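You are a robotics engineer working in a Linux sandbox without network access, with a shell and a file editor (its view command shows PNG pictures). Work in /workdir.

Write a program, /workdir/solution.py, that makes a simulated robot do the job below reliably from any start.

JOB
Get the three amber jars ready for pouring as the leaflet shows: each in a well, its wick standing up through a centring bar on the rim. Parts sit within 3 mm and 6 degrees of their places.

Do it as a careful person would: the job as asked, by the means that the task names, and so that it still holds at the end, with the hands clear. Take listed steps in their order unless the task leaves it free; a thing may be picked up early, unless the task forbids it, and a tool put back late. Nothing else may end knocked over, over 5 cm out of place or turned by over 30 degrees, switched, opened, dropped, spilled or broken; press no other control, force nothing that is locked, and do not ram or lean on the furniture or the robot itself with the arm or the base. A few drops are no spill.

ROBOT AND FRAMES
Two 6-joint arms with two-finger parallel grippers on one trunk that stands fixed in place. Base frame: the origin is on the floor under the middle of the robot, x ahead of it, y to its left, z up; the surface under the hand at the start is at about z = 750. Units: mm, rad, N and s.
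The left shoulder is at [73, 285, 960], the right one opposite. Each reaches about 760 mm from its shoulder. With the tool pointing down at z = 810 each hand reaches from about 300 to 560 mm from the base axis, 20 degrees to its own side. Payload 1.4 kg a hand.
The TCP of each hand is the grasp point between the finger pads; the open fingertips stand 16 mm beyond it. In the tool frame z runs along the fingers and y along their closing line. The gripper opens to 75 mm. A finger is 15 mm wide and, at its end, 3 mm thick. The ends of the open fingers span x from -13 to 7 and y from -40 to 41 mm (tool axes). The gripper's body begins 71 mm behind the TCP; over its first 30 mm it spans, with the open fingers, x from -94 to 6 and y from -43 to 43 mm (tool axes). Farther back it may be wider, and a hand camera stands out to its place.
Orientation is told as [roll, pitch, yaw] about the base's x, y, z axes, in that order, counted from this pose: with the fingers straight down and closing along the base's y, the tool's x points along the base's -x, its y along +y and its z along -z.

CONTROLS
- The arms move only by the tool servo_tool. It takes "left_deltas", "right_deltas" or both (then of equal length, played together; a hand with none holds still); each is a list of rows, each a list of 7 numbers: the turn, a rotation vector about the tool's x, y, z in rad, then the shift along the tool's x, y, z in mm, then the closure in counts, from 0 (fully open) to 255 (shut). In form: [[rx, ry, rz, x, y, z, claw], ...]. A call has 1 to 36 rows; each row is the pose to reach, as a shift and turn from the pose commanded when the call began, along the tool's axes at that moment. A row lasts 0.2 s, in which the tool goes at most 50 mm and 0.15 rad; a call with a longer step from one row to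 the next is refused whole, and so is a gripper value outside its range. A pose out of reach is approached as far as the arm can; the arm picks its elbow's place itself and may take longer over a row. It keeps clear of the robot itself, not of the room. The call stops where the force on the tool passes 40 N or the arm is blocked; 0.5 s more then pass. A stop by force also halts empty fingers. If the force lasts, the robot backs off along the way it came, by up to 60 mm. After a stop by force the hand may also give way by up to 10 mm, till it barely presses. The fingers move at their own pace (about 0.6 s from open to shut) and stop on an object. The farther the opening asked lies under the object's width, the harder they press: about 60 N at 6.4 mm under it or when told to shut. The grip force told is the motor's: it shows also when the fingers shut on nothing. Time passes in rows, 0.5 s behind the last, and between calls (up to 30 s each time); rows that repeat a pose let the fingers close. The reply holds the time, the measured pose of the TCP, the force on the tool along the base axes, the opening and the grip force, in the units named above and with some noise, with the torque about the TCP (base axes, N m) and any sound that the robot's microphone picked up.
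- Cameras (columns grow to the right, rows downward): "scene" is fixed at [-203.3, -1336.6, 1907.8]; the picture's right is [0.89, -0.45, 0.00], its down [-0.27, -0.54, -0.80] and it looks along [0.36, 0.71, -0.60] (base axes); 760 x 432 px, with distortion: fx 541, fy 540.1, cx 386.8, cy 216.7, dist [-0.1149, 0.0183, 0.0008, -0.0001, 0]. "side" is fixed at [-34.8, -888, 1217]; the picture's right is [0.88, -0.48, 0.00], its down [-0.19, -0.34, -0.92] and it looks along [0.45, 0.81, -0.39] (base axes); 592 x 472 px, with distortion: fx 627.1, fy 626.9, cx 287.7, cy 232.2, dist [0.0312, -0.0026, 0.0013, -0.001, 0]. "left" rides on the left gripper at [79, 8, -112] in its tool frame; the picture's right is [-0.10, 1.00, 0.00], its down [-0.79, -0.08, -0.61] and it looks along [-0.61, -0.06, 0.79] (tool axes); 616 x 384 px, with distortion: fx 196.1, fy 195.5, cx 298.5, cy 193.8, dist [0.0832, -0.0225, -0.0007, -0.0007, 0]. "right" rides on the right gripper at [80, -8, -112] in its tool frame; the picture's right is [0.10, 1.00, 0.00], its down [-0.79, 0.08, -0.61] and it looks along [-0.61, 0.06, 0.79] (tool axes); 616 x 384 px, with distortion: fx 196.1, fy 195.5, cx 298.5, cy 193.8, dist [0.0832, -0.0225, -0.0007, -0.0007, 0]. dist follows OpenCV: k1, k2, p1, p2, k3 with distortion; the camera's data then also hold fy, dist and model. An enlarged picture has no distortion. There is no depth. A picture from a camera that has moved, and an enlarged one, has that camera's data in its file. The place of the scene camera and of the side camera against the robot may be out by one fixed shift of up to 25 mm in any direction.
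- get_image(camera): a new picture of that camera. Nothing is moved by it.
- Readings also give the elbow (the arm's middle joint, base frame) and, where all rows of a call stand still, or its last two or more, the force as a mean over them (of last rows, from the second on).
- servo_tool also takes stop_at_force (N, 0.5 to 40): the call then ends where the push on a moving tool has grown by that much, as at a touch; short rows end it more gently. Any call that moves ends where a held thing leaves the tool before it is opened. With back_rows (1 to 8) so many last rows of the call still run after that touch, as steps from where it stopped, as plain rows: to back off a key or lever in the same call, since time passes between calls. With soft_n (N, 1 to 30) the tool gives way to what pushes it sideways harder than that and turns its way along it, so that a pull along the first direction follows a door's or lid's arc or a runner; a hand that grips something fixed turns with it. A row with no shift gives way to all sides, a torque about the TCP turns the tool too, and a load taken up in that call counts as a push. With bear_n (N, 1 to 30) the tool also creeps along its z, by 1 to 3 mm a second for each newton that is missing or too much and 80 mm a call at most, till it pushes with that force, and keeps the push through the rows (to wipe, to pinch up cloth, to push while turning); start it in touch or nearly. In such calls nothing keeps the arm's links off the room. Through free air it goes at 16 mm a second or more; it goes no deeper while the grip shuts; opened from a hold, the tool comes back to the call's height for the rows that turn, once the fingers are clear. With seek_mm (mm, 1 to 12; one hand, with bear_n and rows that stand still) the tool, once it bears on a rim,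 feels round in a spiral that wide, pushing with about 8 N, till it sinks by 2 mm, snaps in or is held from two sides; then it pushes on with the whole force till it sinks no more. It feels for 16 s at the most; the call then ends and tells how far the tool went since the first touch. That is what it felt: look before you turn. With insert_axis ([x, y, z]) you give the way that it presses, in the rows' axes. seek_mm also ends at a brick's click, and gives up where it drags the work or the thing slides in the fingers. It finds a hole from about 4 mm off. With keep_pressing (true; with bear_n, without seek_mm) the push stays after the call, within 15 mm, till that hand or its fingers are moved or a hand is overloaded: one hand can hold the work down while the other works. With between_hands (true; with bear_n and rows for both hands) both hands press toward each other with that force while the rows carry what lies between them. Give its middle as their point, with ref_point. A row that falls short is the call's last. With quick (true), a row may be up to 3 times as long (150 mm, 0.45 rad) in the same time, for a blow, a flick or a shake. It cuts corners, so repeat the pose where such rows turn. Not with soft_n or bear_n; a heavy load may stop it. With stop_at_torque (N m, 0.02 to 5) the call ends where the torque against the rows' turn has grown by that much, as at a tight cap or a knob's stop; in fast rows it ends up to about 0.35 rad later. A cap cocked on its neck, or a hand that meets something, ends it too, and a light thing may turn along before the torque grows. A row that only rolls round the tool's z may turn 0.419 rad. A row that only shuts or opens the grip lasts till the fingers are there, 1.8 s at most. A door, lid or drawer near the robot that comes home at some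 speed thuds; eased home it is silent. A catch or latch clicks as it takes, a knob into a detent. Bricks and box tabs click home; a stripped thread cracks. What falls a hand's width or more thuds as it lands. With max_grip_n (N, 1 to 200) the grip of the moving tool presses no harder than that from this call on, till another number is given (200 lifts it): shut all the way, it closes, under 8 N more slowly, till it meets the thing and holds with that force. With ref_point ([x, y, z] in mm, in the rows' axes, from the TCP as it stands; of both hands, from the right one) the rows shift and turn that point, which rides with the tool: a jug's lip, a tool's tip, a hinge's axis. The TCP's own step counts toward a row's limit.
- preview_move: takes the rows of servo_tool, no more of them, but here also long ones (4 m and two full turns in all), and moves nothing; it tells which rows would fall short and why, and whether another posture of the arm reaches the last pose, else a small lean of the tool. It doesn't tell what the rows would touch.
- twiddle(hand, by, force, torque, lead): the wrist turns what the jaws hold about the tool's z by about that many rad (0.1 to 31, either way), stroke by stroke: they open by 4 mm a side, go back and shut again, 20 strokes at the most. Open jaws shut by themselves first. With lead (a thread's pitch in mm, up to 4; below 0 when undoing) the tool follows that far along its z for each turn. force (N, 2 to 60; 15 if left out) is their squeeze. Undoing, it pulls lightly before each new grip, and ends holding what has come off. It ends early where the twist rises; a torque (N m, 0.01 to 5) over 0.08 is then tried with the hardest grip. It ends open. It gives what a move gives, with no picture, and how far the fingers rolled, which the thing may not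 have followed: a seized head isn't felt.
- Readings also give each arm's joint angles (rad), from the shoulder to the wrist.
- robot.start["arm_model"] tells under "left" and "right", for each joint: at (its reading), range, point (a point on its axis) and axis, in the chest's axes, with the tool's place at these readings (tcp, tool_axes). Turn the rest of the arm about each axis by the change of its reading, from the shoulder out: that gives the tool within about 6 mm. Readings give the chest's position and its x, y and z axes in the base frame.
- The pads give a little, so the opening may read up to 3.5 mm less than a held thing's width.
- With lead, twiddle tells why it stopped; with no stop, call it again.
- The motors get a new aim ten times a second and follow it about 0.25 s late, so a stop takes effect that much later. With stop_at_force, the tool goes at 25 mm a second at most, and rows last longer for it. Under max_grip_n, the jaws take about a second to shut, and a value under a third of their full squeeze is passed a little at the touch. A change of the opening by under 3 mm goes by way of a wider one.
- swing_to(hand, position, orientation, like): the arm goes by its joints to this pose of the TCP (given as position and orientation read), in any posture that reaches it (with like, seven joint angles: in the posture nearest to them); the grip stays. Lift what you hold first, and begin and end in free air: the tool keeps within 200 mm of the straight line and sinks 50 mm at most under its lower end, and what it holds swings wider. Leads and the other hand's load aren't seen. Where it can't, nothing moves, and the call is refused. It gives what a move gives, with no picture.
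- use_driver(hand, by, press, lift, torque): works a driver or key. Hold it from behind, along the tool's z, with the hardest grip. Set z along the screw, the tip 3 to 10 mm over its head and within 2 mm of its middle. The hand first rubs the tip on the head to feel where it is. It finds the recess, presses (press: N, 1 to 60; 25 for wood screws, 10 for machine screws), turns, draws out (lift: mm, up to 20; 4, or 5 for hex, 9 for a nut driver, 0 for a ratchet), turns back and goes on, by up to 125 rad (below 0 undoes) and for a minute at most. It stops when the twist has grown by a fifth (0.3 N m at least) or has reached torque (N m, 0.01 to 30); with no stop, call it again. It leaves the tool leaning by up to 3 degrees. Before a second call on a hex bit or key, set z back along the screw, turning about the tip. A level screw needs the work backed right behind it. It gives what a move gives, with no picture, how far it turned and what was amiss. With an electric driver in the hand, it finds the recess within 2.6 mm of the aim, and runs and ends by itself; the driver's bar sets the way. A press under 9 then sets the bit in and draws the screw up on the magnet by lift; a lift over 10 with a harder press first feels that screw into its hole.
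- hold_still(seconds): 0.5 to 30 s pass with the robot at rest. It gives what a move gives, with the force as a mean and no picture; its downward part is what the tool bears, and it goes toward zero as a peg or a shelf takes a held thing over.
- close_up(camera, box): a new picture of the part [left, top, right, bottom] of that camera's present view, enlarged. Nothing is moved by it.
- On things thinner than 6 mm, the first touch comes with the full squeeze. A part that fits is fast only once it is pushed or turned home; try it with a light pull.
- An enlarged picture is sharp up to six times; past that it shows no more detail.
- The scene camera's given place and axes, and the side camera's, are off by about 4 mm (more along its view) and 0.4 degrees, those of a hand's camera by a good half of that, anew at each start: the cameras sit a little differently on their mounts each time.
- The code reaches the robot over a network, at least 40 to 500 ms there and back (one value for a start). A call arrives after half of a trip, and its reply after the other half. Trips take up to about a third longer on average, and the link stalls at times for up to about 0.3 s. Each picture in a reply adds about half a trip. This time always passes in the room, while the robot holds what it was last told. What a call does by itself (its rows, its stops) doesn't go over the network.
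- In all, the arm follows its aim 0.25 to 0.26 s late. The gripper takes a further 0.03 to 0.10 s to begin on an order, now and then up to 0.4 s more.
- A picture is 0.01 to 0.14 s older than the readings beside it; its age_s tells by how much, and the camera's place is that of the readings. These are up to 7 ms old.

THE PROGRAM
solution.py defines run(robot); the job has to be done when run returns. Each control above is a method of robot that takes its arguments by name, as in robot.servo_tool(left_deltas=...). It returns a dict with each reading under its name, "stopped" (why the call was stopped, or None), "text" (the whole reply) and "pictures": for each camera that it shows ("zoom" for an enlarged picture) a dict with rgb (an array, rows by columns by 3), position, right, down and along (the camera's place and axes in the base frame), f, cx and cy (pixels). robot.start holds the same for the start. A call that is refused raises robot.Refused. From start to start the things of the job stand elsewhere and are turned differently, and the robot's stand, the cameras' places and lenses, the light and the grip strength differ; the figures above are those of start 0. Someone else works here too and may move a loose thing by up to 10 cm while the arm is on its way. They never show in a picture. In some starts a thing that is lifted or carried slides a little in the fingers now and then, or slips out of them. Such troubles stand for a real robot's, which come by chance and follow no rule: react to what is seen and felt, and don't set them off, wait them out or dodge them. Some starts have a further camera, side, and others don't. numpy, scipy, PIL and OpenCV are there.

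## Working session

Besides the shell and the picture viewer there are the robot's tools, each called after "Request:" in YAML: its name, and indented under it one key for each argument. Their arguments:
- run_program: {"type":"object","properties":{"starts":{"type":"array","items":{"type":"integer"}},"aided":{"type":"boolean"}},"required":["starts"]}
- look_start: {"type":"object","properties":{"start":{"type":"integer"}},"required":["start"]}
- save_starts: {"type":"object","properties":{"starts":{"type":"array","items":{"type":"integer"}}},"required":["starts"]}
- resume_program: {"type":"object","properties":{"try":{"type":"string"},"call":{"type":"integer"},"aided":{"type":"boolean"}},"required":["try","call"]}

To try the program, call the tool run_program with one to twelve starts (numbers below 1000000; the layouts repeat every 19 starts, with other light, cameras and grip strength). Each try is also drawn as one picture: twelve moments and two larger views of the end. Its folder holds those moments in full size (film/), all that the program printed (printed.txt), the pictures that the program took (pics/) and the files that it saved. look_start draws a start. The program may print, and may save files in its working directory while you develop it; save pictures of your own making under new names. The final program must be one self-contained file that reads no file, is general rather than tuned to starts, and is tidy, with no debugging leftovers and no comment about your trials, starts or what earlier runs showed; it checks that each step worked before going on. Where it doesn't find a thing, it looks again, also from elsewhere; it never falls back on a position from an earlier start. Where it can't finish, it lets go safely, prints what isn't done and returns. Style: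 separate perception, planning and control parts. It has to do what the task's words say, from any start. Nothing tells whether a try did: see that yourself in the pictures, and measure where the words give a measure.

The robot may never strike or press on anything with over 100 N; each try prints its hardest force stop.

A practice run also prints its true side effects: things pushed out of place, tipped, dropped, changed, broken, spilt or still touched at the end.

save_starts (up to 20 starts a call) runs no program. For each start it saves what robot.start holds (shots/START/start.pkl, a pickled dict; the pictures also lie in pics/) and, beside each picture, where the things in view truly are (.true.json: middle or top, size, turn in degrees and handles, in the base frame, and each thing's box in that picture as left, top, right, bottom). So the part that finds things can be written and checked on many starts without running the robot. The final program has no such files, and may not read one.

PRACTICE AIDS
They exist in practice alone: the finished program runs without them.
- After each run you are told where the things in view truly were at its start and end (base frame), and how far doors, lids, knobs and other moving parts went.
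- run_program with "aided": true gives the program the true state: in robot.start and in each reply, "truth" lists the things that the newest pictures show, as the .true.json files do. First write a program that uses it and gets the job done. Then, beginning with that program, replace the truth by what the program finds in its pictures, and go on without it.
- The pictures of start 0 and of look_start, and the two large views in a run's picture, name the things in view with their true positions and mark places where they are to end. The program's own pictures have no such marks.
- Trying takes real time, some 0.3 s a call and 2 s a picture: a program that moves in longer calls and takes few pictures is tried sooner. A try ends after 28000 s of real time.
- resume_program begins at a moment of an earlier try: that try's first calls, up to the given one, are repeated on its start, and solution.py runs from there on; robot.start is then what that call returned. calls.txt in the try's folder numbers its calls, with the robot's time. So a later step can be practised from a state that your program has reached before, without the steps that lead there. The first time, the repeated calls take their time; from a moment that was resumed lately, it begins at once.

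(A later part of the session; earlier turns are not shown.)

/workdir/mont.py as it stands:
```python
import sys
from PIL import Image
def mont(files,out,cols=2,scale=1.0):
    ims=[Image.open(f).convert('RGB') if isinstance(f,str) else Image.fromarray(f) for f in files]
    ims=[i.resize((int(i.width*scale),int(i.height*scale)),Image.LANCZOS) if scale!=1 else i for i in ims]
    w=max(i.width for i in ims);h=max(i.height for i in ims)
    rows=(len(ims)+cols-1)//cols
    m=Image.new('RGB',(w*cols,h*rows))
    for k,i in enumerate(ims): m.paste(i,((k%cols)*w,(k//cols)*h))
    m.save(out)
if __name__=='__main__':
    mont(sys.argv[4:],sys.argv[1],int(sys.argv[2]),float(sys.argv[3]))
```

Request:
run_program:
  starts: [110,111,112,113,114,115,116,117,118,119,120,121]

```text
start 110: the program ran to its end; ended at 613 s after 252 calls; force stops 0; side effects: none; picture: runs/026_start110/film.png
truly, at the start (base frame, mm): amber votive jar middle [603.0, -39.0, 779.0], turned -118.0 degrees; waxed votive wick middle [527.0, -241.0, 797.0], turned -87.0 degrees; teal centring bar middle [529.0, -411.0, 756.0], turned 70.0 degrees; amber votive jar middle [325.0, 192.0, 779.0], turned -109.0 degrees; waxed votive wick middle [587.0, -238.0, 797.0], turned -87.0 degrees; teal centring bar middle [315.0, -414.0, 756.0], turned -86.0 degrees; amber votive jar middle [438.0, 263.0, 779.0], turned 99.0 degrees; waxed votive wick middle [647.0, -235.0, 797.0], turned -87.0 degrees; teal centring bar middle [378.0, -453.0, 756.0], turned 93.0 degrees; cooling plate middle [465.0, -50.0, 762.0], turned -90.0 degrees; wick stand middle [587.0, -238.0, 755.0], turned -87.0 degrees
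truly, at the end (base frame, mm): amber votive jar middle [466.0, -137.0, 791.0], turned -131.0 degrees; waxed votive wick middle [466.0, -138.0, 810.0], turned -79.0 degrees; teal centring bar middle [464.0, 37.0, 820.0], turned 0.0 degrees; amber votive jar middle [464.0, 37.0, 791.0], turned -109.0 degrees; waxed votive wick middle [465.0, -50.0, 810.0], turned -78.0 degrees; teal centring bar middle [465.0, -138.0, 820.0], turned 0.0 degrees; amber votive jar middle [465.0, -50.0, 791.0], turned 51.0 degrees; waxed votive wick middle [464.0, 38.0, 810.0], turned -66.0 degrees; teal centring bar middle [465.0, -50.0, 820.0], turned 180.0 degrees; green plastic wax scraper middle [200.0, -680.0, 753.0], turned -85.0 degrees; blue dried flower middle [282.0, -705.0, 756.0], turned -132.0 degrees; blue dried flower middle [310.0, -705.0, 756.0], turned -150.0 degrees; blue dried flower middle [338.0, -704.0, 756.0], turned -161.0 degrees; blue dried flower middle [297.0, -720.0, 761.0], turned -172.0 degrees; blue dried flower middle [326.0, -720.0, 761.0], turned -163.0 degrees; yellow sponge middle [110.0, -680.0, 763.0]
truly, parts that move: blue flower box lid turns from 0 (shut) to 115 (open) degrees: -0 at the start, -0 to -0 on the way, -0 at the end
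All jars are in place.
All wicks are in place.
All centring bars are in place.

start 111: the program ran to its end; ended at 897 s after 324 calls; force stops 0; side effects: none; picture: runs/026_start111/film.png
truly, at the start (base frame, mm): amber votive jar middle [484.0, 408.0, 779.0], turned 135.0 degrees; waxed votive wick middle [436.0, -248.0, 797.0], turned -59.0 degrees; teal centring bar middle [439.0, -412.0, 756.0], turned 178.0 degrees; amber votive jar middle [432.0, 133.0, 779.0], turned -114.0 degrees; waxed votive wick middle [487.0, -217.0, 797.0], turned -59.0 degrees; teal centring bar middle [606.0, -371.0, 756.0], turned -114.0 degrees; amber votive jar middle [549.0, 257.0, 779.0], turned 170.0 degrees; waxed votive wick middle [539.0, -186.0, 797.0], turned -59.0 degrees; teal centring bar middle [704.0, -383.0, 756.0], turned 25.0 degrees; yellow sponge middle [210.0, -630.0, 763.0]; green plastic wax scraper middle [300.0, -630.0, 753.0], turned -85.0 degrees; blue dried flower middle [382.0, -655.0, 756.0], turned -132.0 degrees; fragrance bottle cap middle [210.0, -770.0, 838.0], turned -100.0 degrees; blue dried flower middle [397.0, -670.0, 761.0], turned -172.0 degrees; blue dried flower middle [410.0, -655.0, 756.0], turned -150.0 degrees; blue flower box lid middle [408.0, -700.0, 792.0], turned to -0.0 degrees (shut 0.0, open 115.0)
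truly, at the end (base frame, mm): amber votive jar middle [564.0, 88.0, 791.0], turned 104.0 degrees; waxed votive wick middle [565.0, 88.0, 810.0], turned -2.0 degrees; teal centring bar middle [564.0, 88.0, 820.0], turned 180.0 degrees; amber votive jar middle [564.0, -88.0, 791.0], turned -144.0 degrees; waxed votive wick middle [564.0, -89.0, 810.0], turned -50.0 degrees; teal centring bar middle [564.0, -88.0, 820.0], turned 180.0 degrees; amber votive jar middle [564.0, 0.0, 791.0], turned 140.0 degrees; waxed votive wick middle [564.0, 0.0, 810.0], turned -40.0 degrees; teal centring bar middle [564.0, 0.0, 820.0], turned 0.0 degrees; green plastic wax scraper middle [300.0, -630.0, 753.0], turned -85.0 degrees; yellow sponge middle [210.0, -630.0, 763.0]; cream jar candle middle [110.0, -615.0, 784.0], turned 180.0 degrees; blue dried flower middle [382.0, -655.0, 756.0], turned -132.0 degrees; wick stand middle [488.0, -217.0, 755.0], turned -59.0 degrees; blue dried flower middle [410.0, -655.0, 756.0], turned -150.0 degrees; blue dried flower middle [397.0, -670.0, 761.0], turned -172.0 degrees
truly, parts that move: blue flower box lid turns from 0 (shut) to 115 (open) degrees: -0 at the start, -0 to -0 on the way, -0 at the end
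All jars are in place.
All wicks are in place.
All centring bars are in place.

start 112: the program ran to its end; ended at 598 s after 253 calls; force stops 0; side effects: none; picture: runs/026_start112/film.png
truly, at the start (base frame, mm): amber votive jar middle [539.0, 135.0, 779.0], turned 79.0 degrees; waxed votive wick middle [480.0, -226.0, 797.0], turned -97.0 degrees; teal centring bar middle [593.0, -369.0, 756.0], turned -62.0 degrees; amber votive jar middle [580.0, -103.0, 779.0], turned -135.0 degrees; waxed votive wick middle [539.0, -234.0, 797.0], turned -97.0 degrees; teal centring bar middle [355.0, -297.0, 756.0], turned -96.0 degrees; amber votive jar middle [591.0, 244.0, 779.0], turned -86.0 degrees; waxed votive wick middle [599.0, -241.0, 797.0], turned -97.0 degrees; teal centring bar middle [505.0, -442.0, 756.0], turned 41.0 degrees; wick stand middle [539.0, -234.0, 755.0], turned -97.0 degrees; cooling plate middle [465.0, -50.0, 762.0], turned -90.0 degrees
truly, at the end (base frame, mm): amber votive jar middle [464.0, 38.0, 791.0], turned 68.0 degrees; waxed votive wick middle [464.0, -138.0, 810.0], turned -84.0 degrees; teal centring bar middle [463.0, 37.0, 820.0], turned 0.0 degrees; amber votive jar middle [465.0, -138.0, 791.0], turned -135.0 degrees; waxed votive wick middle [465.0, -50.0, 810.0], turned -73.0 degrees; teal centring bar middle [464.0, -139.0, 820.0], turned 180.0 degrees; amber votive jar middle [464.0, -50.0, 791.0], turned -126.0 degrees; waxed votive wick middle [465.0, 38.0, 811.0], turned -68.0 degrees; teal centring bar middle [464.0, -51.0, 820.0], turned 0.0 degrees; green plastic wax scraper middle [200.0, -680.0, 753.0], turned -85.0 degrees; wick stand middle [539.0, -234.0, 755.0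], turned -97.0 degrees; blue dried flower middle [282.0, -705.0, 756.0], turned -132.0 degrees; blue dried flower middle [310.0, -705.0, 756.0], turned -150.0 degrees; blue dried flower middle [338.0, -704.0, 756.0], turned -161.0 degrees; blue dried flower middle [297.0, -720.0, 761.0], turned -172.0 degrees; blue dried flower middle [326.0, -720.0, 761.0], turned -163.0 degrees
truly, parts that move: blue flower box lid turns from 0 (shut) to 115 (open) degrees: -0 at the start, -0 to -0 on the way, -0 at the end; yellow flower box lid turns from 0 (shut) to 115 (open) degrees: -0 at the start, -0 to -0 on the way, -0 at the end
All jars are in place.
All wicks are in place.
All centring bars are in place.

start 113: the program ran to its end; ended at 673 s after 260 calls; force stops 0; side effects: none; picture: runs/026_start113/film.png
truly, at the start (base frame, mm): amber votive jar middle [547.0, 197.0, 779.0], turned 17.0 degrees; waxed votive wick middle [458.0, -232.0, 797.0], turned -89.0 degrees; teal centring bar middle [335.0, -282.0, 756.0], turned -144.0 degrees; amber votive jar middle [331.0, 163.0, 779.0], turned -161.0 degrees; waxed votive wick middle [518.0, -231.0, 797.0], turned -89.0 degrees; teal centring bar middle [328.0, -365.0, 756.0], turned -127.0 degrees; amber votive jar middle [579.0, 9.0, 779.0], turned 7.0 degrees; waxed votive wick middle [578.0, -231.0, 797.0], turned -89.0 degrees; teal centring bar middle [470.0, -312.0, 756.0], turned -143.0 degrees; wick stand middle [518.0, -231.0, 755.0], turned -89.0 degrees; cooling plate middle [465.0, -50.0, 762.0], turned -90.0 degrees
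truly, at the end (base frame, mm): amber votive jar middle [465.0, 38.0, 791.0], turned 1.0 degrees; waxed votive wick middle [464.0, -139.0, 810.0], turned -85.0 degrees; teal centring bar middle [465.0, -50.0, 820.0], turned -180.0 degrees; amber votive jar middle [466.0, -138.0, 791.0], turned 149.0 degrees; waxed votive wick middle [464.0, -50.0, 810.0], turned -78.0 degrees; teal centring bar middle [466.0, -139.0, 820.0], turned 180.0 degrees; amber votive jar middle [465.0, -50.0, 791.0], turned 1.0 degrees; waxed votive wick middle [466.0, 37.0, 810.0], turned -66.0 degrees; teal centring bar middle [465.0, 38.0, 820.0], turned 180.0 degrees; wick stand middle [518.0, -231.0, 755.0], turned -89.0 degrees; green plastic wax scraper middle [200.0, -680.0, 753.0], turned -85.0 degrees; blue dried flower middle [282.0, -705.0, 756.0], turned -132.0 degrees; blue dried flower middle [310.0, -705.0, 756.0], turned -150.0 degrees; blue dried flower middle [338.0, -704.0, 756.0], turned -161.0 degrees; blue dried flower middle [297.0, -720.0, 761.0], turned -172.0 degrees; blue dried flower middle [326.0, -720.0, 761.0], turned -163.0 degrees
truly, parts that move: blue flower box lid turns from 0 (shut) to 115 (open) degrees: -0 at the start, -0 to -0 on the way, -0 at the end
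All jars are in place.
All wicks are in place.
All centring bars are in place.

start 114: the program ran to its end; ended at 638 s after 251 calls; force stops 0; side effects: none; picture: runs/026_start114/film.png
truly, at the start (base frame, mm): amber votive jar middle [487.0, 158.0, 779.0], turned 60.0 degrees; waxed votive wick middle [298.0, -349.0, 797.0], turned -70.0 degrees; teal centring bar middle [288.0, -217.0, 756.0], turned 103.0 degrees; amber votive jar middle [324.0, 129.0, 779.0], turned 97.0 degrees; waxed votive wick middle [355.0, -329.0, 797.0], turned -70.0 degrees; teal centring bar middle [561.0, -119.0, 756.0], turned 56.0 degrees; amber votive jar middle [576.0, 215.0, 779.0], turned -39.0 degrees; waxed votive wick middle [411.0, -308.0, 797.0], turned -70.0 degrees; teal centring bar middle [461.0, -478.0, 756.0], turned -15.0 degrees; wick stand middle [355.0, -329.0, 755.0], turned -70.0 degrees; cooling plate middle [415.0, -100.0, 762.0], turned -90.0 degrees
truly, at the end (base frame, mm): amber votive jar middle [414.0, -11.0, 791.0], turned 39.0 degrees; waxed votive wick middle [415.0, -189.0, 810.0], turned -7.0 degrees; teal centring bar middle [414.0, -13.0, 820.0], turned 180.0 degrees; amber votive jar middle [415.0, -188.0, 791.0], turned 57.0 degrees; waxed votive wick middle [416.0, -100.0, 810.0], turned -33.0 degrees; teal centring bar middle [415.0, -99.0, 820.0], turned 0.0 degrees; amber votive jar middle [415.0, -100.0, 791.0], turned -97.0 degrees; waxed votive wick middle [413.0, -12.0, 810.0], turned -30.0 degrees; teal centring bar middle [415.0, -189.0, 820.0], turned 0.0 degrees; wick stand middle [355.0, -329.0, 755.0], turned -70.0 degrees; cooling plate middle [415.0, -100.0, 762.0], turned -90.0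 degrees; green plastic wax scraper middle [150.0, -730.0, 753.0], turned -85.0 degrees; blue dried flower middle [288.0, -754.0, 756.0], turned -161.0 degrees; blue dried flower middle [260.0, -755.0, 756.0], turned -150.0 degrees; blue dried flower middle [232.0, -755.0, 756.0], turned -132.0 degrees; yellow dried flower middle [402.0, -744.0, 756.0], turned -103.0 degrees
Taking stock again: the jar has been moved.
All jars are in place.
All wicks are in place.
All centring bars are in place.

start 115: the program ran to its end; ended at 631 s after 276 calls; force stops 0; side effects: none; picture: runs/026_start115/film.png
truly, at the start (base frame, mm): amber votive jar middle [415.0, 240.0, 779.0], turned -153.0 degrees; waxed votive wick middle [456.0, -312.0, 797.0], turned -78.0 degrees; teal centring bar middle [643.0, -124.0, 756.0], turned -24.0 degrees; amber votive jar middle [564.0, 276.0, 779.0], turned 87.0 degrees; waxed votive wick middle [514.0, -300.0, 797.0], turned -78.0 degrees; teal centring bar middle [391.0, -95.0, 756.0], turned 139.0 degrees; amber votive jar middle [625.0, 158.0, 779.0], turned 141.0 degrees; waxed votive wick middle [573.0, -287.0, 797.0], turned -78.0 degrees; teal centring bar middle [475.0, -221.0, 756.0], turned 169.0 degrees; green plastic wax scraper middle [250.0, -680.0, 753.0], turned -85.0 degrees; yellow sponge middle [160.0, -680.0, 763.0]; blue dried flower middle [332.0, -705.0, 756.0], turned -132.0 degrees; blue dried flower middle [360.0, -705.0, 756.0], turned -150.0 degrees; blue dried flower middle [347.0, -720.0, 761.0], turned -172.0 degrees; blue dried flower middle [388.0, -704.0, 756.0], turned -161.0 degrees; cooling plate middle [515.0, -50.0, 762.0], turned -90.0 degrees
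truly, at the end (base frame, mm): amber votive jar middle [514.0, 38.0, 791.0], turned -174.0 degrees; waxed votive wick middle [513.0, -139.0, 810.0], turned -52.0 degrees; teal centring bar middle [514.0, -50.0, 820.0], turned 0.0 degrees; amber votive jar middle [515.0, -50.0, 791.0], turned 45.0 degrees; waxed votive wick middle [514.0, -51.0, 810.0], turned -44.0 degrees; teal centring bar middle [514.0, 38.0, 820.0], turned 180.0 degrees; amber votive jar middle [514.0, -139.0, 791.0], turned 101.0 degrees; waxed votive wick middle [514.0, 38.0, 810.0], turned -37.0 degrees; teal centring bar middle [514.0, -138.0, 820.0], turned 180.0 degrees; wick stand middle [514.0, -300.0, 755.0], turned -78.0 degrees; green plastic wax scraper middle [250.0, -680.0, 753.0], turned -85.0 degrees; yellow sponge middle [160.0, -680.0, 763.0]; blue dried flower middle [332.0, -705.0, 756.0], turned -132.0 degrees; blue dried flower middle [360.0, -705.0, 756.0], turned -150.0 degrees; blue dried flower middle [388.0, -704.0, 756.0], turned -161.0 degrees; blue dried flower middle [347.0, -720.0, 761.0], turned -172.0 degrees
truly, parts that move: blue flower box lid turns from 0 (shut) to 115 (open) degrees: -0 at the start, -0 to -0 on the way, -0 at the end
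Taking stock again: the jar has been moved.
All jars are in place.
All wicks are in place.
All centring bars are in place.

start 116: the program ran to its end; ended at 534 s after 243 calls; force stops 0; side effects: none; picture: runs/026_start116/film.png
truly, at the start (base frame, mm): amber votive jar middle [504.0, 225.0, 779.0], turned -95.0 degrees; waxed votive wick middle [359.0, -318.0, 797.0], turned -78.0 degrees; teal centring bar middle [279.0, -31.0, 756.0], turned -5.0 degrees; amber votive jar middle [535.0, -20.0, 779.0], turned 52.0 degrees; waxed votive wick middle [417.0, -305.0, 797.0], turned -78.0 degrees; teal centring bar middle [431.0, -458.0, 756.0], turned -46.0 degrees; amber votive jar middle [350.0, 166.0, 779.0], turned -6.0 degrees; waxed votive wick middle [476.0, -293.0, 797.0], turned -78.0 degrees; teal centring bar middle [283.0, -345.0, 756.0], turned -96.0 degrees; wick stand middle [417.0, -305.0, 755.0], turned -78.0 degrees; cooling plate middle [415.0, -100.0, 762.0], turned -90.0 degrees; leaflet middle [711.0, -124.0, 883.0], turned -90.0 degrees
truly, at the end (base frame, mm): amber votive jar middle [415.0, -102.0, 791.0], turned -135.0 degrees; waxed votive wick middle [414.0, -101.0, 810.0], turned -46.0 degrees; teal centring bar middle [416.0, -189.0, 820.0], turned -1.0 degrees; amber votive jar middle [416.0, -188.0, 791.0], turned 42.0 degrees; waxed votive wick middle [416.0, -188.0, 810.0], turned -52.0 degrees; teal centring bar middle [415.0, -12.0, 820.0], turned 0.0 degrees; amber votive jar middle [415.0, -12.0, 791.0], turned -26.0 degrees; waxed votive wick middle [415.0, -13.0, 810.0], turned -37.0 degrees; teal centring bar middle [415.0, -102.0, 820.0], turned 0.0 degrees; wick stand middle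 [417.0, -305.0, 755.0], turned -78.0 degrees; cooling plate middle [415.0, -100.0, 762.0], turned -90.0 degrees; green plastic wax scraper middle [150.0, -730.0, 753.0], turned -85.0 degrees; blue dried flower middle [288.0, -754.0, 756.0], turned -161.0 degrees; blue dried flower middle [260.0, -755.0, 756.0], turned -150.0 degrees; blue dried flower middle [232.0, -755.0, 756.0], turned -132.0 degrees; yellow dried flower middle [402.0, -744.0, 756.0], turned -103.0 degrees
truly, parts that move: yellow flower box lid turns from 0 (shut) to 115 (open) degrees: -0 at the start, -0 to -0 on the way, -0 at the end; blue flower box lid turns from 0 (shut) to 115 (open) degrees: -0 at the start, -0 to -0 on the way, -0 at the end
All jars are in place.
All wicks are in place.
All centring bars are in place.

start 117: the program ran to its end; ended at 614 s after 249 calls; force stops 0; side effects: none; picture: runs/026_start117/film.png
truly, at the start (base frame, mm): amber votive jar middle [566.0, 238.0, 779.0], turned -130.0 degrees; waxed votive wick middle [408.0, -344.0, 797.0], turned -68.0 degrees; teal centring bar middle [600.0, -322.0, 756.0], turned -139.0 degrees; amber votive jar middle [627.0, -155.0, 779.0], turned -89.0 degrees; waxed votive wick middle [464.0, -322.0, 797.0], turned -68.0 degrees; teal centring bar middle [390.0, -108.0, 756.0], turned -111.0 degrees; amber votive jar middle [408.0, 117.0, 779.0], turned -161.0 degrees; waxed votive wick middle [520.0, -299.0, 797.0], turned -68.0 degrees; teal centring bar middle [674.0, -245.0, 756.0], turned 81.0 degrees; green plastic wax scraper middle [250.0, -730.0, 753.0], turned -85.0 degrees; yellow sponge middle [160.0, -730.0, 763.0]; cooling plate middle [515.0, -100.0, 762.0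], turned -90.0 degrees; cream jar candle middle [60.0, -715.0, 784.0], turned 180.0 degrees; blue dried flower middle [332.0, -755.0, 756.0], turned -132.0 degrees; blue dried flower middle [360.0, -755.0, 756.0], turned -150.0 degrees; blue dried flower middle [347.0, -770.0, 761.0], turned -172.0 degrees
truly, at the end (base frame, mm): amber votive jar middle [516.0, -12.0, 791.0], turned -161.0 degrees; waxed votive wick middle [514.0, -188.0, 810.0], turned -54.0 degrees; teal centring bar middle [515.0, -100.0, 820.0], turned 180.0 degrees; amber votive jar middle [515.0, -100.0, 791.0], turned -68.0 degrees; waxed votive wick middle [514.0, -101.0, 810.0], turned -43.0 degrees; teal centring bar middle [514.0, -188.0, 820.0], turned -179.0 degrees; amber votive jar middle [514.0, -187.0, 791.0], turned 159.0 degrees; waxed votive wick middle [516.0, -13.0, 810.0], turned -40.0 degrees; teal centring bar middle [515.0, -12.0, 820.0], turned -1.0 degrees; wick stand middle [464.0, -322.0, 755.0], turned -68.0 degrees; green plastic wax scraper middle [250.0, -730.0, 753.0], turned -85.0 degrees; yellow sponge middle [160.0, -730.0, 763.0]; cooling plate middle [515.0, -100.0, 762.0], turned -90.0 degrees; blue dried flower middle [332.0, -755.0, 756.0], turned -132.0 degrees; blue dried flower middle [360.0, -755.0, 756.0], turned -150.0 degrees; blue dried flower middle [388.0, -754.0, 756.0], turned -161.0 degrees
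Taking stock again: the jar has been moved.
All jars are in place.
All wicks are in place.
All centring bars are in place.

start 118: the program ran to its end; ended at 746 s after 270 calls; force stops 0; side effects: none; picture: runs/026_start118/film.png
truly, at the start (base frame, mm): amber votive jar middle [321.0, 234.0, 779.0], turned 53.0 degrees; waxed votive wick middle [406.0, -225.0, 797.0], turned -93.0 degrees; teal centring bar middle [317.0, -68.0, 756.0], turned -122.0 degrees; amber votive jar middle [355.0, 142.0, 779.0], turned -88.0 degrees; waxed votive wick middle [466.0, -229.0, 797.0], turned -93.0 degrees; teal centring bar middle [387.0, -29.0, 756.0], turned -97.0 degrees; amber votive jar middle [468.0, 264.0, 779.0], turned 59.0 degrees; waxed votive wick middle [526.0, -232.0, 797.0], turned -93.0 degrees; teal centring bar middle [480.0, -401.0, 756.0], turned -38.0 degrees; green plastic wax scraper middle [200.0, -680.0, 753.0], turned -85.0 degrees; cooling plate middle [465.0, -50.0, 762.0], turned -90.0 degrees; blue dried flower middle [282.0, -705.0, 756.0], turned -132.0 degrees; yellow sponge middle [110.0, -680.0, 763.0]; blue dried flower middle [310.0, -705.0, 756.0], turned -150.0 degrees; blue dried flower middle [297.0, -720.0, 761.0], turned -172.0 degrees; blue flower box lid middle [308.0, -750.0, 792.0], turned to -0.0 degrees (shut 0.0, open 115.0)
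truly, at the end (base frame, mm): amber votive jar middle [465.0, 38.0, 791.0], turned 43.0 degrees; waxed votive wick middle [464.0, -139.0, 811.0], turned -88.0 degrees; teal centring bar middle [466.0, -138.0, 820.0], turned 180.0 degrees; amber votive jar middle [466.0, -139.0, 791.0], turned -118.0 degrees; waxed votive wick middle [465.0, -50.0, 810.0], turned -79.0 degrees; teal centring bar middle [464.0, 38.0, 820.0], turned -1.0 degrees; amber votive jar middle [465.0, -51.0, 791.0], turned 18.0 degrees; waxed votive wick middle [465.0, 38.0, 810.0], turned -64.0 degrees; teal centring bar middle [464.0, -52.0, 820.0], turned 0.0 degrees; wick stand middle [466.0, -229.0, 755.0], turned -93.0 degrees; green plastic wax scraper middle [200.0, -680.0, 753.0], turned -85.0 degrees; blue dried flower middle [282.0, -705.0, 756.0], turned -132.0 degrees; blue dried flower middle [310.0, -705.0, 756.0], turned -150.0 degrees; blue dried flower middle [338.0, -704.0, 756.0], turned -161.0 degrees; blue dried flower middle [297.0, -720.0, 761.0], turned -172.0 degrees; blue dried flower middle [326.0, -720.0, 761.0], turned -163.0 degrees
truly, parts that move: blue flower box lid turns from 0 (shut) to 115 (open) degrees: -0 at the start, -0 to -0 on the way, -0 at the end
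All jars are in place.
All wicks are in place.
All centring bars are in place.

start 119: the program ran to its end; ended at 546 s after 244 calls; force stops 0; side effects: none; picture: runs/026_start119/film.png
truly, at the start (base frame, mm): amber votive jar middle [595.0, 8.0, 779.0], turned -88.0 degrees; waxed votive wick middle [398.0, -243.0, 797.0], turned -90.0 degrees; teal centring bar middle [445.0, -428.0, 756.0], turned 39.0 degrees; amber votive jar middle [571.0, 203.0, 779.0], turned 14.0 degrees; waxed votive wick middle [458.0, -243.0, 797.0], turned -90.0 degrees; teal centring bar middle [525.0, -347.0, 756.0], turned 104.0 degrees; amber votive jar middle [371.0, 174.0, 779.0], turned -99.0 degrees; waxed votive wick middle [518.0, -244.0, 797.0], turned -90.0 degrees; teal centring bar middle [361.0, -126.0, 756.0], turned -66.0 degrees; wick stand middle [458.0, -243.0, 755.0], turned -90.0 degrees; cooling plate middle [465.0, -50.0, 762.0], turned -90.0 degrees
truly, at the end (base frame, mm): amber votive jar middle [466.0, -138.0, 791.0], turned -118.0 degrees; waxed votive wick middle [465.0, -138.0, 810.0], turned -83.0 degrees; teal centring bar middle [465.0, -50.0, 820.0], turned 0.0 degrees; amber votive jar middle [466.0, -50.0, 791.0], turned -25.0 degrees; waxed votive wick middle [465.0, -51.0, 811.0], turned -74.0 degrees; teal centring bar middle [466.0, -138.0, 820.0], turned 180.0 degrees; amber votive jar middle [466.0, 38.0, 791.0], turned -110.0 degrees; waxed votive wick middle [464.0, 37.0, 810.0], turned -68.0 degrees; teal centring bar middle [465.0, 38.0, 820.0], turned 0.0 degrees; wick stand middle [458.0, -243.0, 755.0], turned -90.0 degrees; green plastic wax scraper middle [200.0, -680.0, 753.0], turned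 -85.0 degrees; blue dried flower middle [282.0, -705.0, 756.0], turned -132.0 degrees; blue dried flower middle [310.0, -705.0, 756.0], turned -150.0 degrees; blue dried flower middle [338.0, -704.0, 756.0], turned -161.0 degrees; blue dried flower middle [297.0, -720.0, 761.0], turned -172.0 degrees; blue dried flower middle [326.0, -720.0, 761.0], turned -163.0 degrees
All jars are in place.
All wicks are in place.
All centring bars are in place.

start 120: the program ran to its end; ended at 603 s after 248 calls; force stops 0; side effects: none; picture: runs/026_start120/film.png
truly, at the start (base frame, mm): amber votive jar middle [387.0, 205.0, 779.0], turned -46.0 degrees; waxed votive wick middle [483.0, -254.0, 797.0], turned -91.0 degrees; teal centring bar middle [616.0, -160.0, 756.0], turned 42.0 degrees; amber votive jar middle [541.0, 174.0, 779.0], turned 43.0 degrees; waxed votive wick middle [543.0, -255.0, 797.0], turned -91.0 degrees; teal centring bar middle [329.0, -322.0, 756.0], turned 91.0 degrees; amber votive jar middle [351.0, 314.0, 779.0], turned 47.0 degrees; waxed votive wick middle [603.0, -256.0, 797.0], turned -91.0 degrees; teal centring bar middle [436.0, -384.0, 756.0], turned -166.0 degrees; green plastic wax scraper middle [200.0, -680.0, 753.0], turned -85.0 degrees; blue dried flower middle [282.0, -705.0, 756.0], turned -132.0 degrees; yellow sponge middle [110.0, -680.0, 763.0]; blue dried flower middle [310.0, -705.0, 756.0], turned -150.0 degrees; blue dried flower middle [297.0, -720.0, 761.0], turned -172.0 degrees; blue dried flower middle [338.0, -704.0, 756.0], turned -161.0 degrees; blue dried flower middle [326.0, -720.0, 761.0], turned -163.0 degrees
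truly, at the end (base frame, mm): amber votive jar middle [466.0, -139.0, 791.0], turned -86.0 degrees; waxed votive wick middle [466.0, -139.0, 810.0], turned -88.0 degrees; teal centring bar middle [464.0, 38.0, 820.0], turned 0.0 degrees; amber votive jar middle [466.0, -51.0, 791.0], turned 22.0 degrees; waxed votive wick middle [465.0, -51.0, 810.0], turned -78.0 degrees; teal centring bar middle [466.0, -139.0, 820.0], turned 180.0 degrees; amber votive jar middle [465.0, 38.0, 791.0], turned 13.0 degrees; waxed votive wick middle [463.0, 38.0, 810.0], turned -69.0 degrees; teal centring bar middle [465.0, -50.0, 820.0], turned 180.0 degrees; green plastic wax scraper middle [200.0, -680.0, 753.0], turned -85.0 degrees; wick stand middle [543.0, -255.0, 755.0], turned -91.0 degrees; blue dried flower middle [282.0, -705.0, 756.0], turned -132.0 degrees; blue dried flower middle [310.0, -705.0, 756.0], turned -150.0 degrees; blue dried flower middle [338.0, -704.0, 756.0], turned -161.0 degrees; blue dried flower middle [297.0, -720.0, 761.0], turned -172.0 degrees; blue dried flower middle [326.0, -720.0, 761.0], turned -163.0 degrees
truly, parts that move: blue flower box lid turns from 0 (shut) to 115 (open) degrees: -0 at the start, -0 to -0 on the way, -0 at the end
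All jars are in place.
All wicks are in place.
All centring bars are in place.

start 121: the program ran to its end; ended at 659 s after 256 calls; force stops 0; side effects: none; picture: runs/026_start121/film.png
truly, at the start (base frame, mm): amber votive jar middle [571.0, 191.0, 779.0], turned -146.0 degrees; waxed votive wick middle [344.0, -247.0, 797.0], turned -90.0 degrees; teal centring bar middle [235.0, -138.0, 756.0], turned 138.0 degrees; amber votive jar middle [413.0, 143.0, 779.0], turned -41.0 degrees; waxed votive wick middle [404.0, -247.0, 797.0], turned -90.0 degrees; teal centring bar middle [527.0, -144.0, 756.0], turned -105.0 degrees; amber votive jar middle [375.0, 271.0, 779.0], turned -47.0 degrees; waxed votive wick middle [464.0, -248.0, 797.0], turned -90.0 degrees; teal centring bar middle [260.0, -273.0, 756.0], turned 54.0 degrees; cooling plate middle [365.0, -50.0, 762.0], turned -90.0 degrees; wick stand middle [404.0, -247.0, 755.0], turned -90.0 degrees; leaflet middle [688.0, -97.0, 883.0], turned -95.0 degrees
truly, at the end (base frame, mm): amber votive jar middle [364.0, -137.0, 791.0], turned 164.0 degrees; waxed votive wick middle [365.0, -137.0, 810.0], turned -81.0 degrees; teal centring bar middle [364.0, 37.0, 820.0], turned 179.0 degrees; amber votive jar middle [366.0, -50.0, 791.0], turned -70.0 degrees; waxed votive wick middle [365.0, 37.0, 810.0], turned -55.0 degrees; teal centring bar middle [365.0, -50.0, 820.0], turned 180.0 degrees; amber votive jar middle [365.0, 38.0, 791.0], turned -87.0 degrees; waxed votive wick middle [365.0, -50.0, 810.0], turned -65.0 degrees; teal centring bar middle [364.0, -138.0, 820.0], turned 0.0 degrees; wick stand middle [405.0, -247.0, 755.0], turned -90.0 degrees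; yellow dried flower middle [352.0, -694.0, 756.0], turned -103.0 degrees; blue dried flower middle [238.0, -704.0, 756.0], turned -161.0 degrees; yellow dried flower middle [380.0, -695.0, 756.0], turned -138.0 degrees; blue dried flower middle [210.0, -705.0, 756.0], turned -150.0 degrees; yellow dried flower middle [367.0, -709.0, 761.0], turned -170.0 degrees; yellow dried flower middle [408.0, -695.0, 756.0], turned -136.0 degrees
truly, parts that move: yellow flower box lid turns from 0 (shut) to 115 (open) degrees: -0 at the start, -0 to -0 on the way, -0 at the end
All jars are in place.
All wicks are in place.
All centring bars are in place.
```

View /workdir/runs/026_start115/film.png

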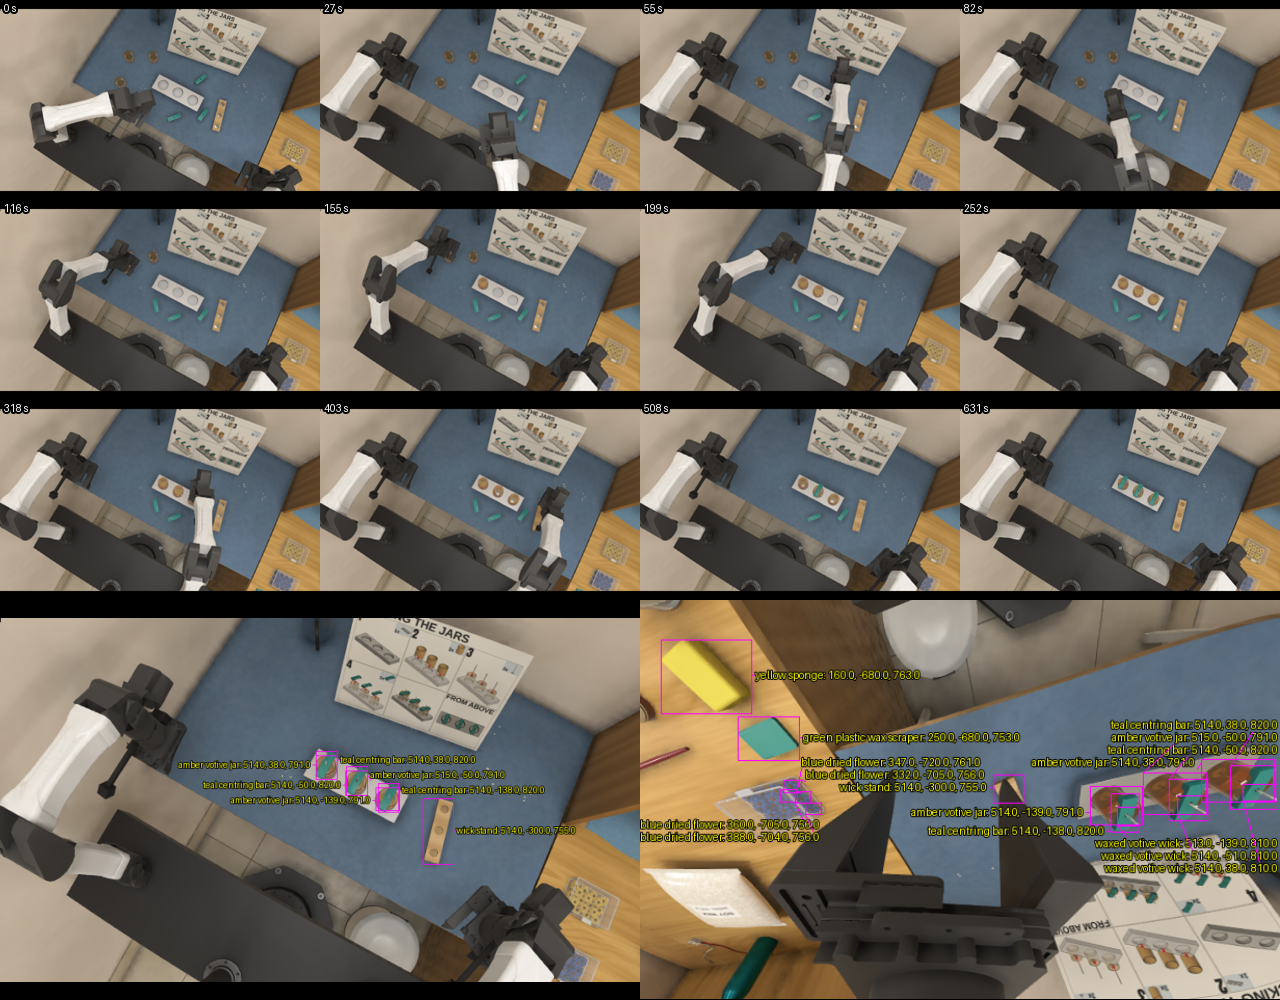

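```bash
cd /workdir; cp solution.py /tmp/solution_026.py; F=""; for d in runs/026_*; do F="$F $(ls $d/pics/*.png | sort -V | tail -1)"; done; python mont.py /tmp/m.png 3 0.85 $F; ls runs/026_start110/pics | tail -3
```

```text
292_zoom.png
295_zoom.json
295_zoom.png
```

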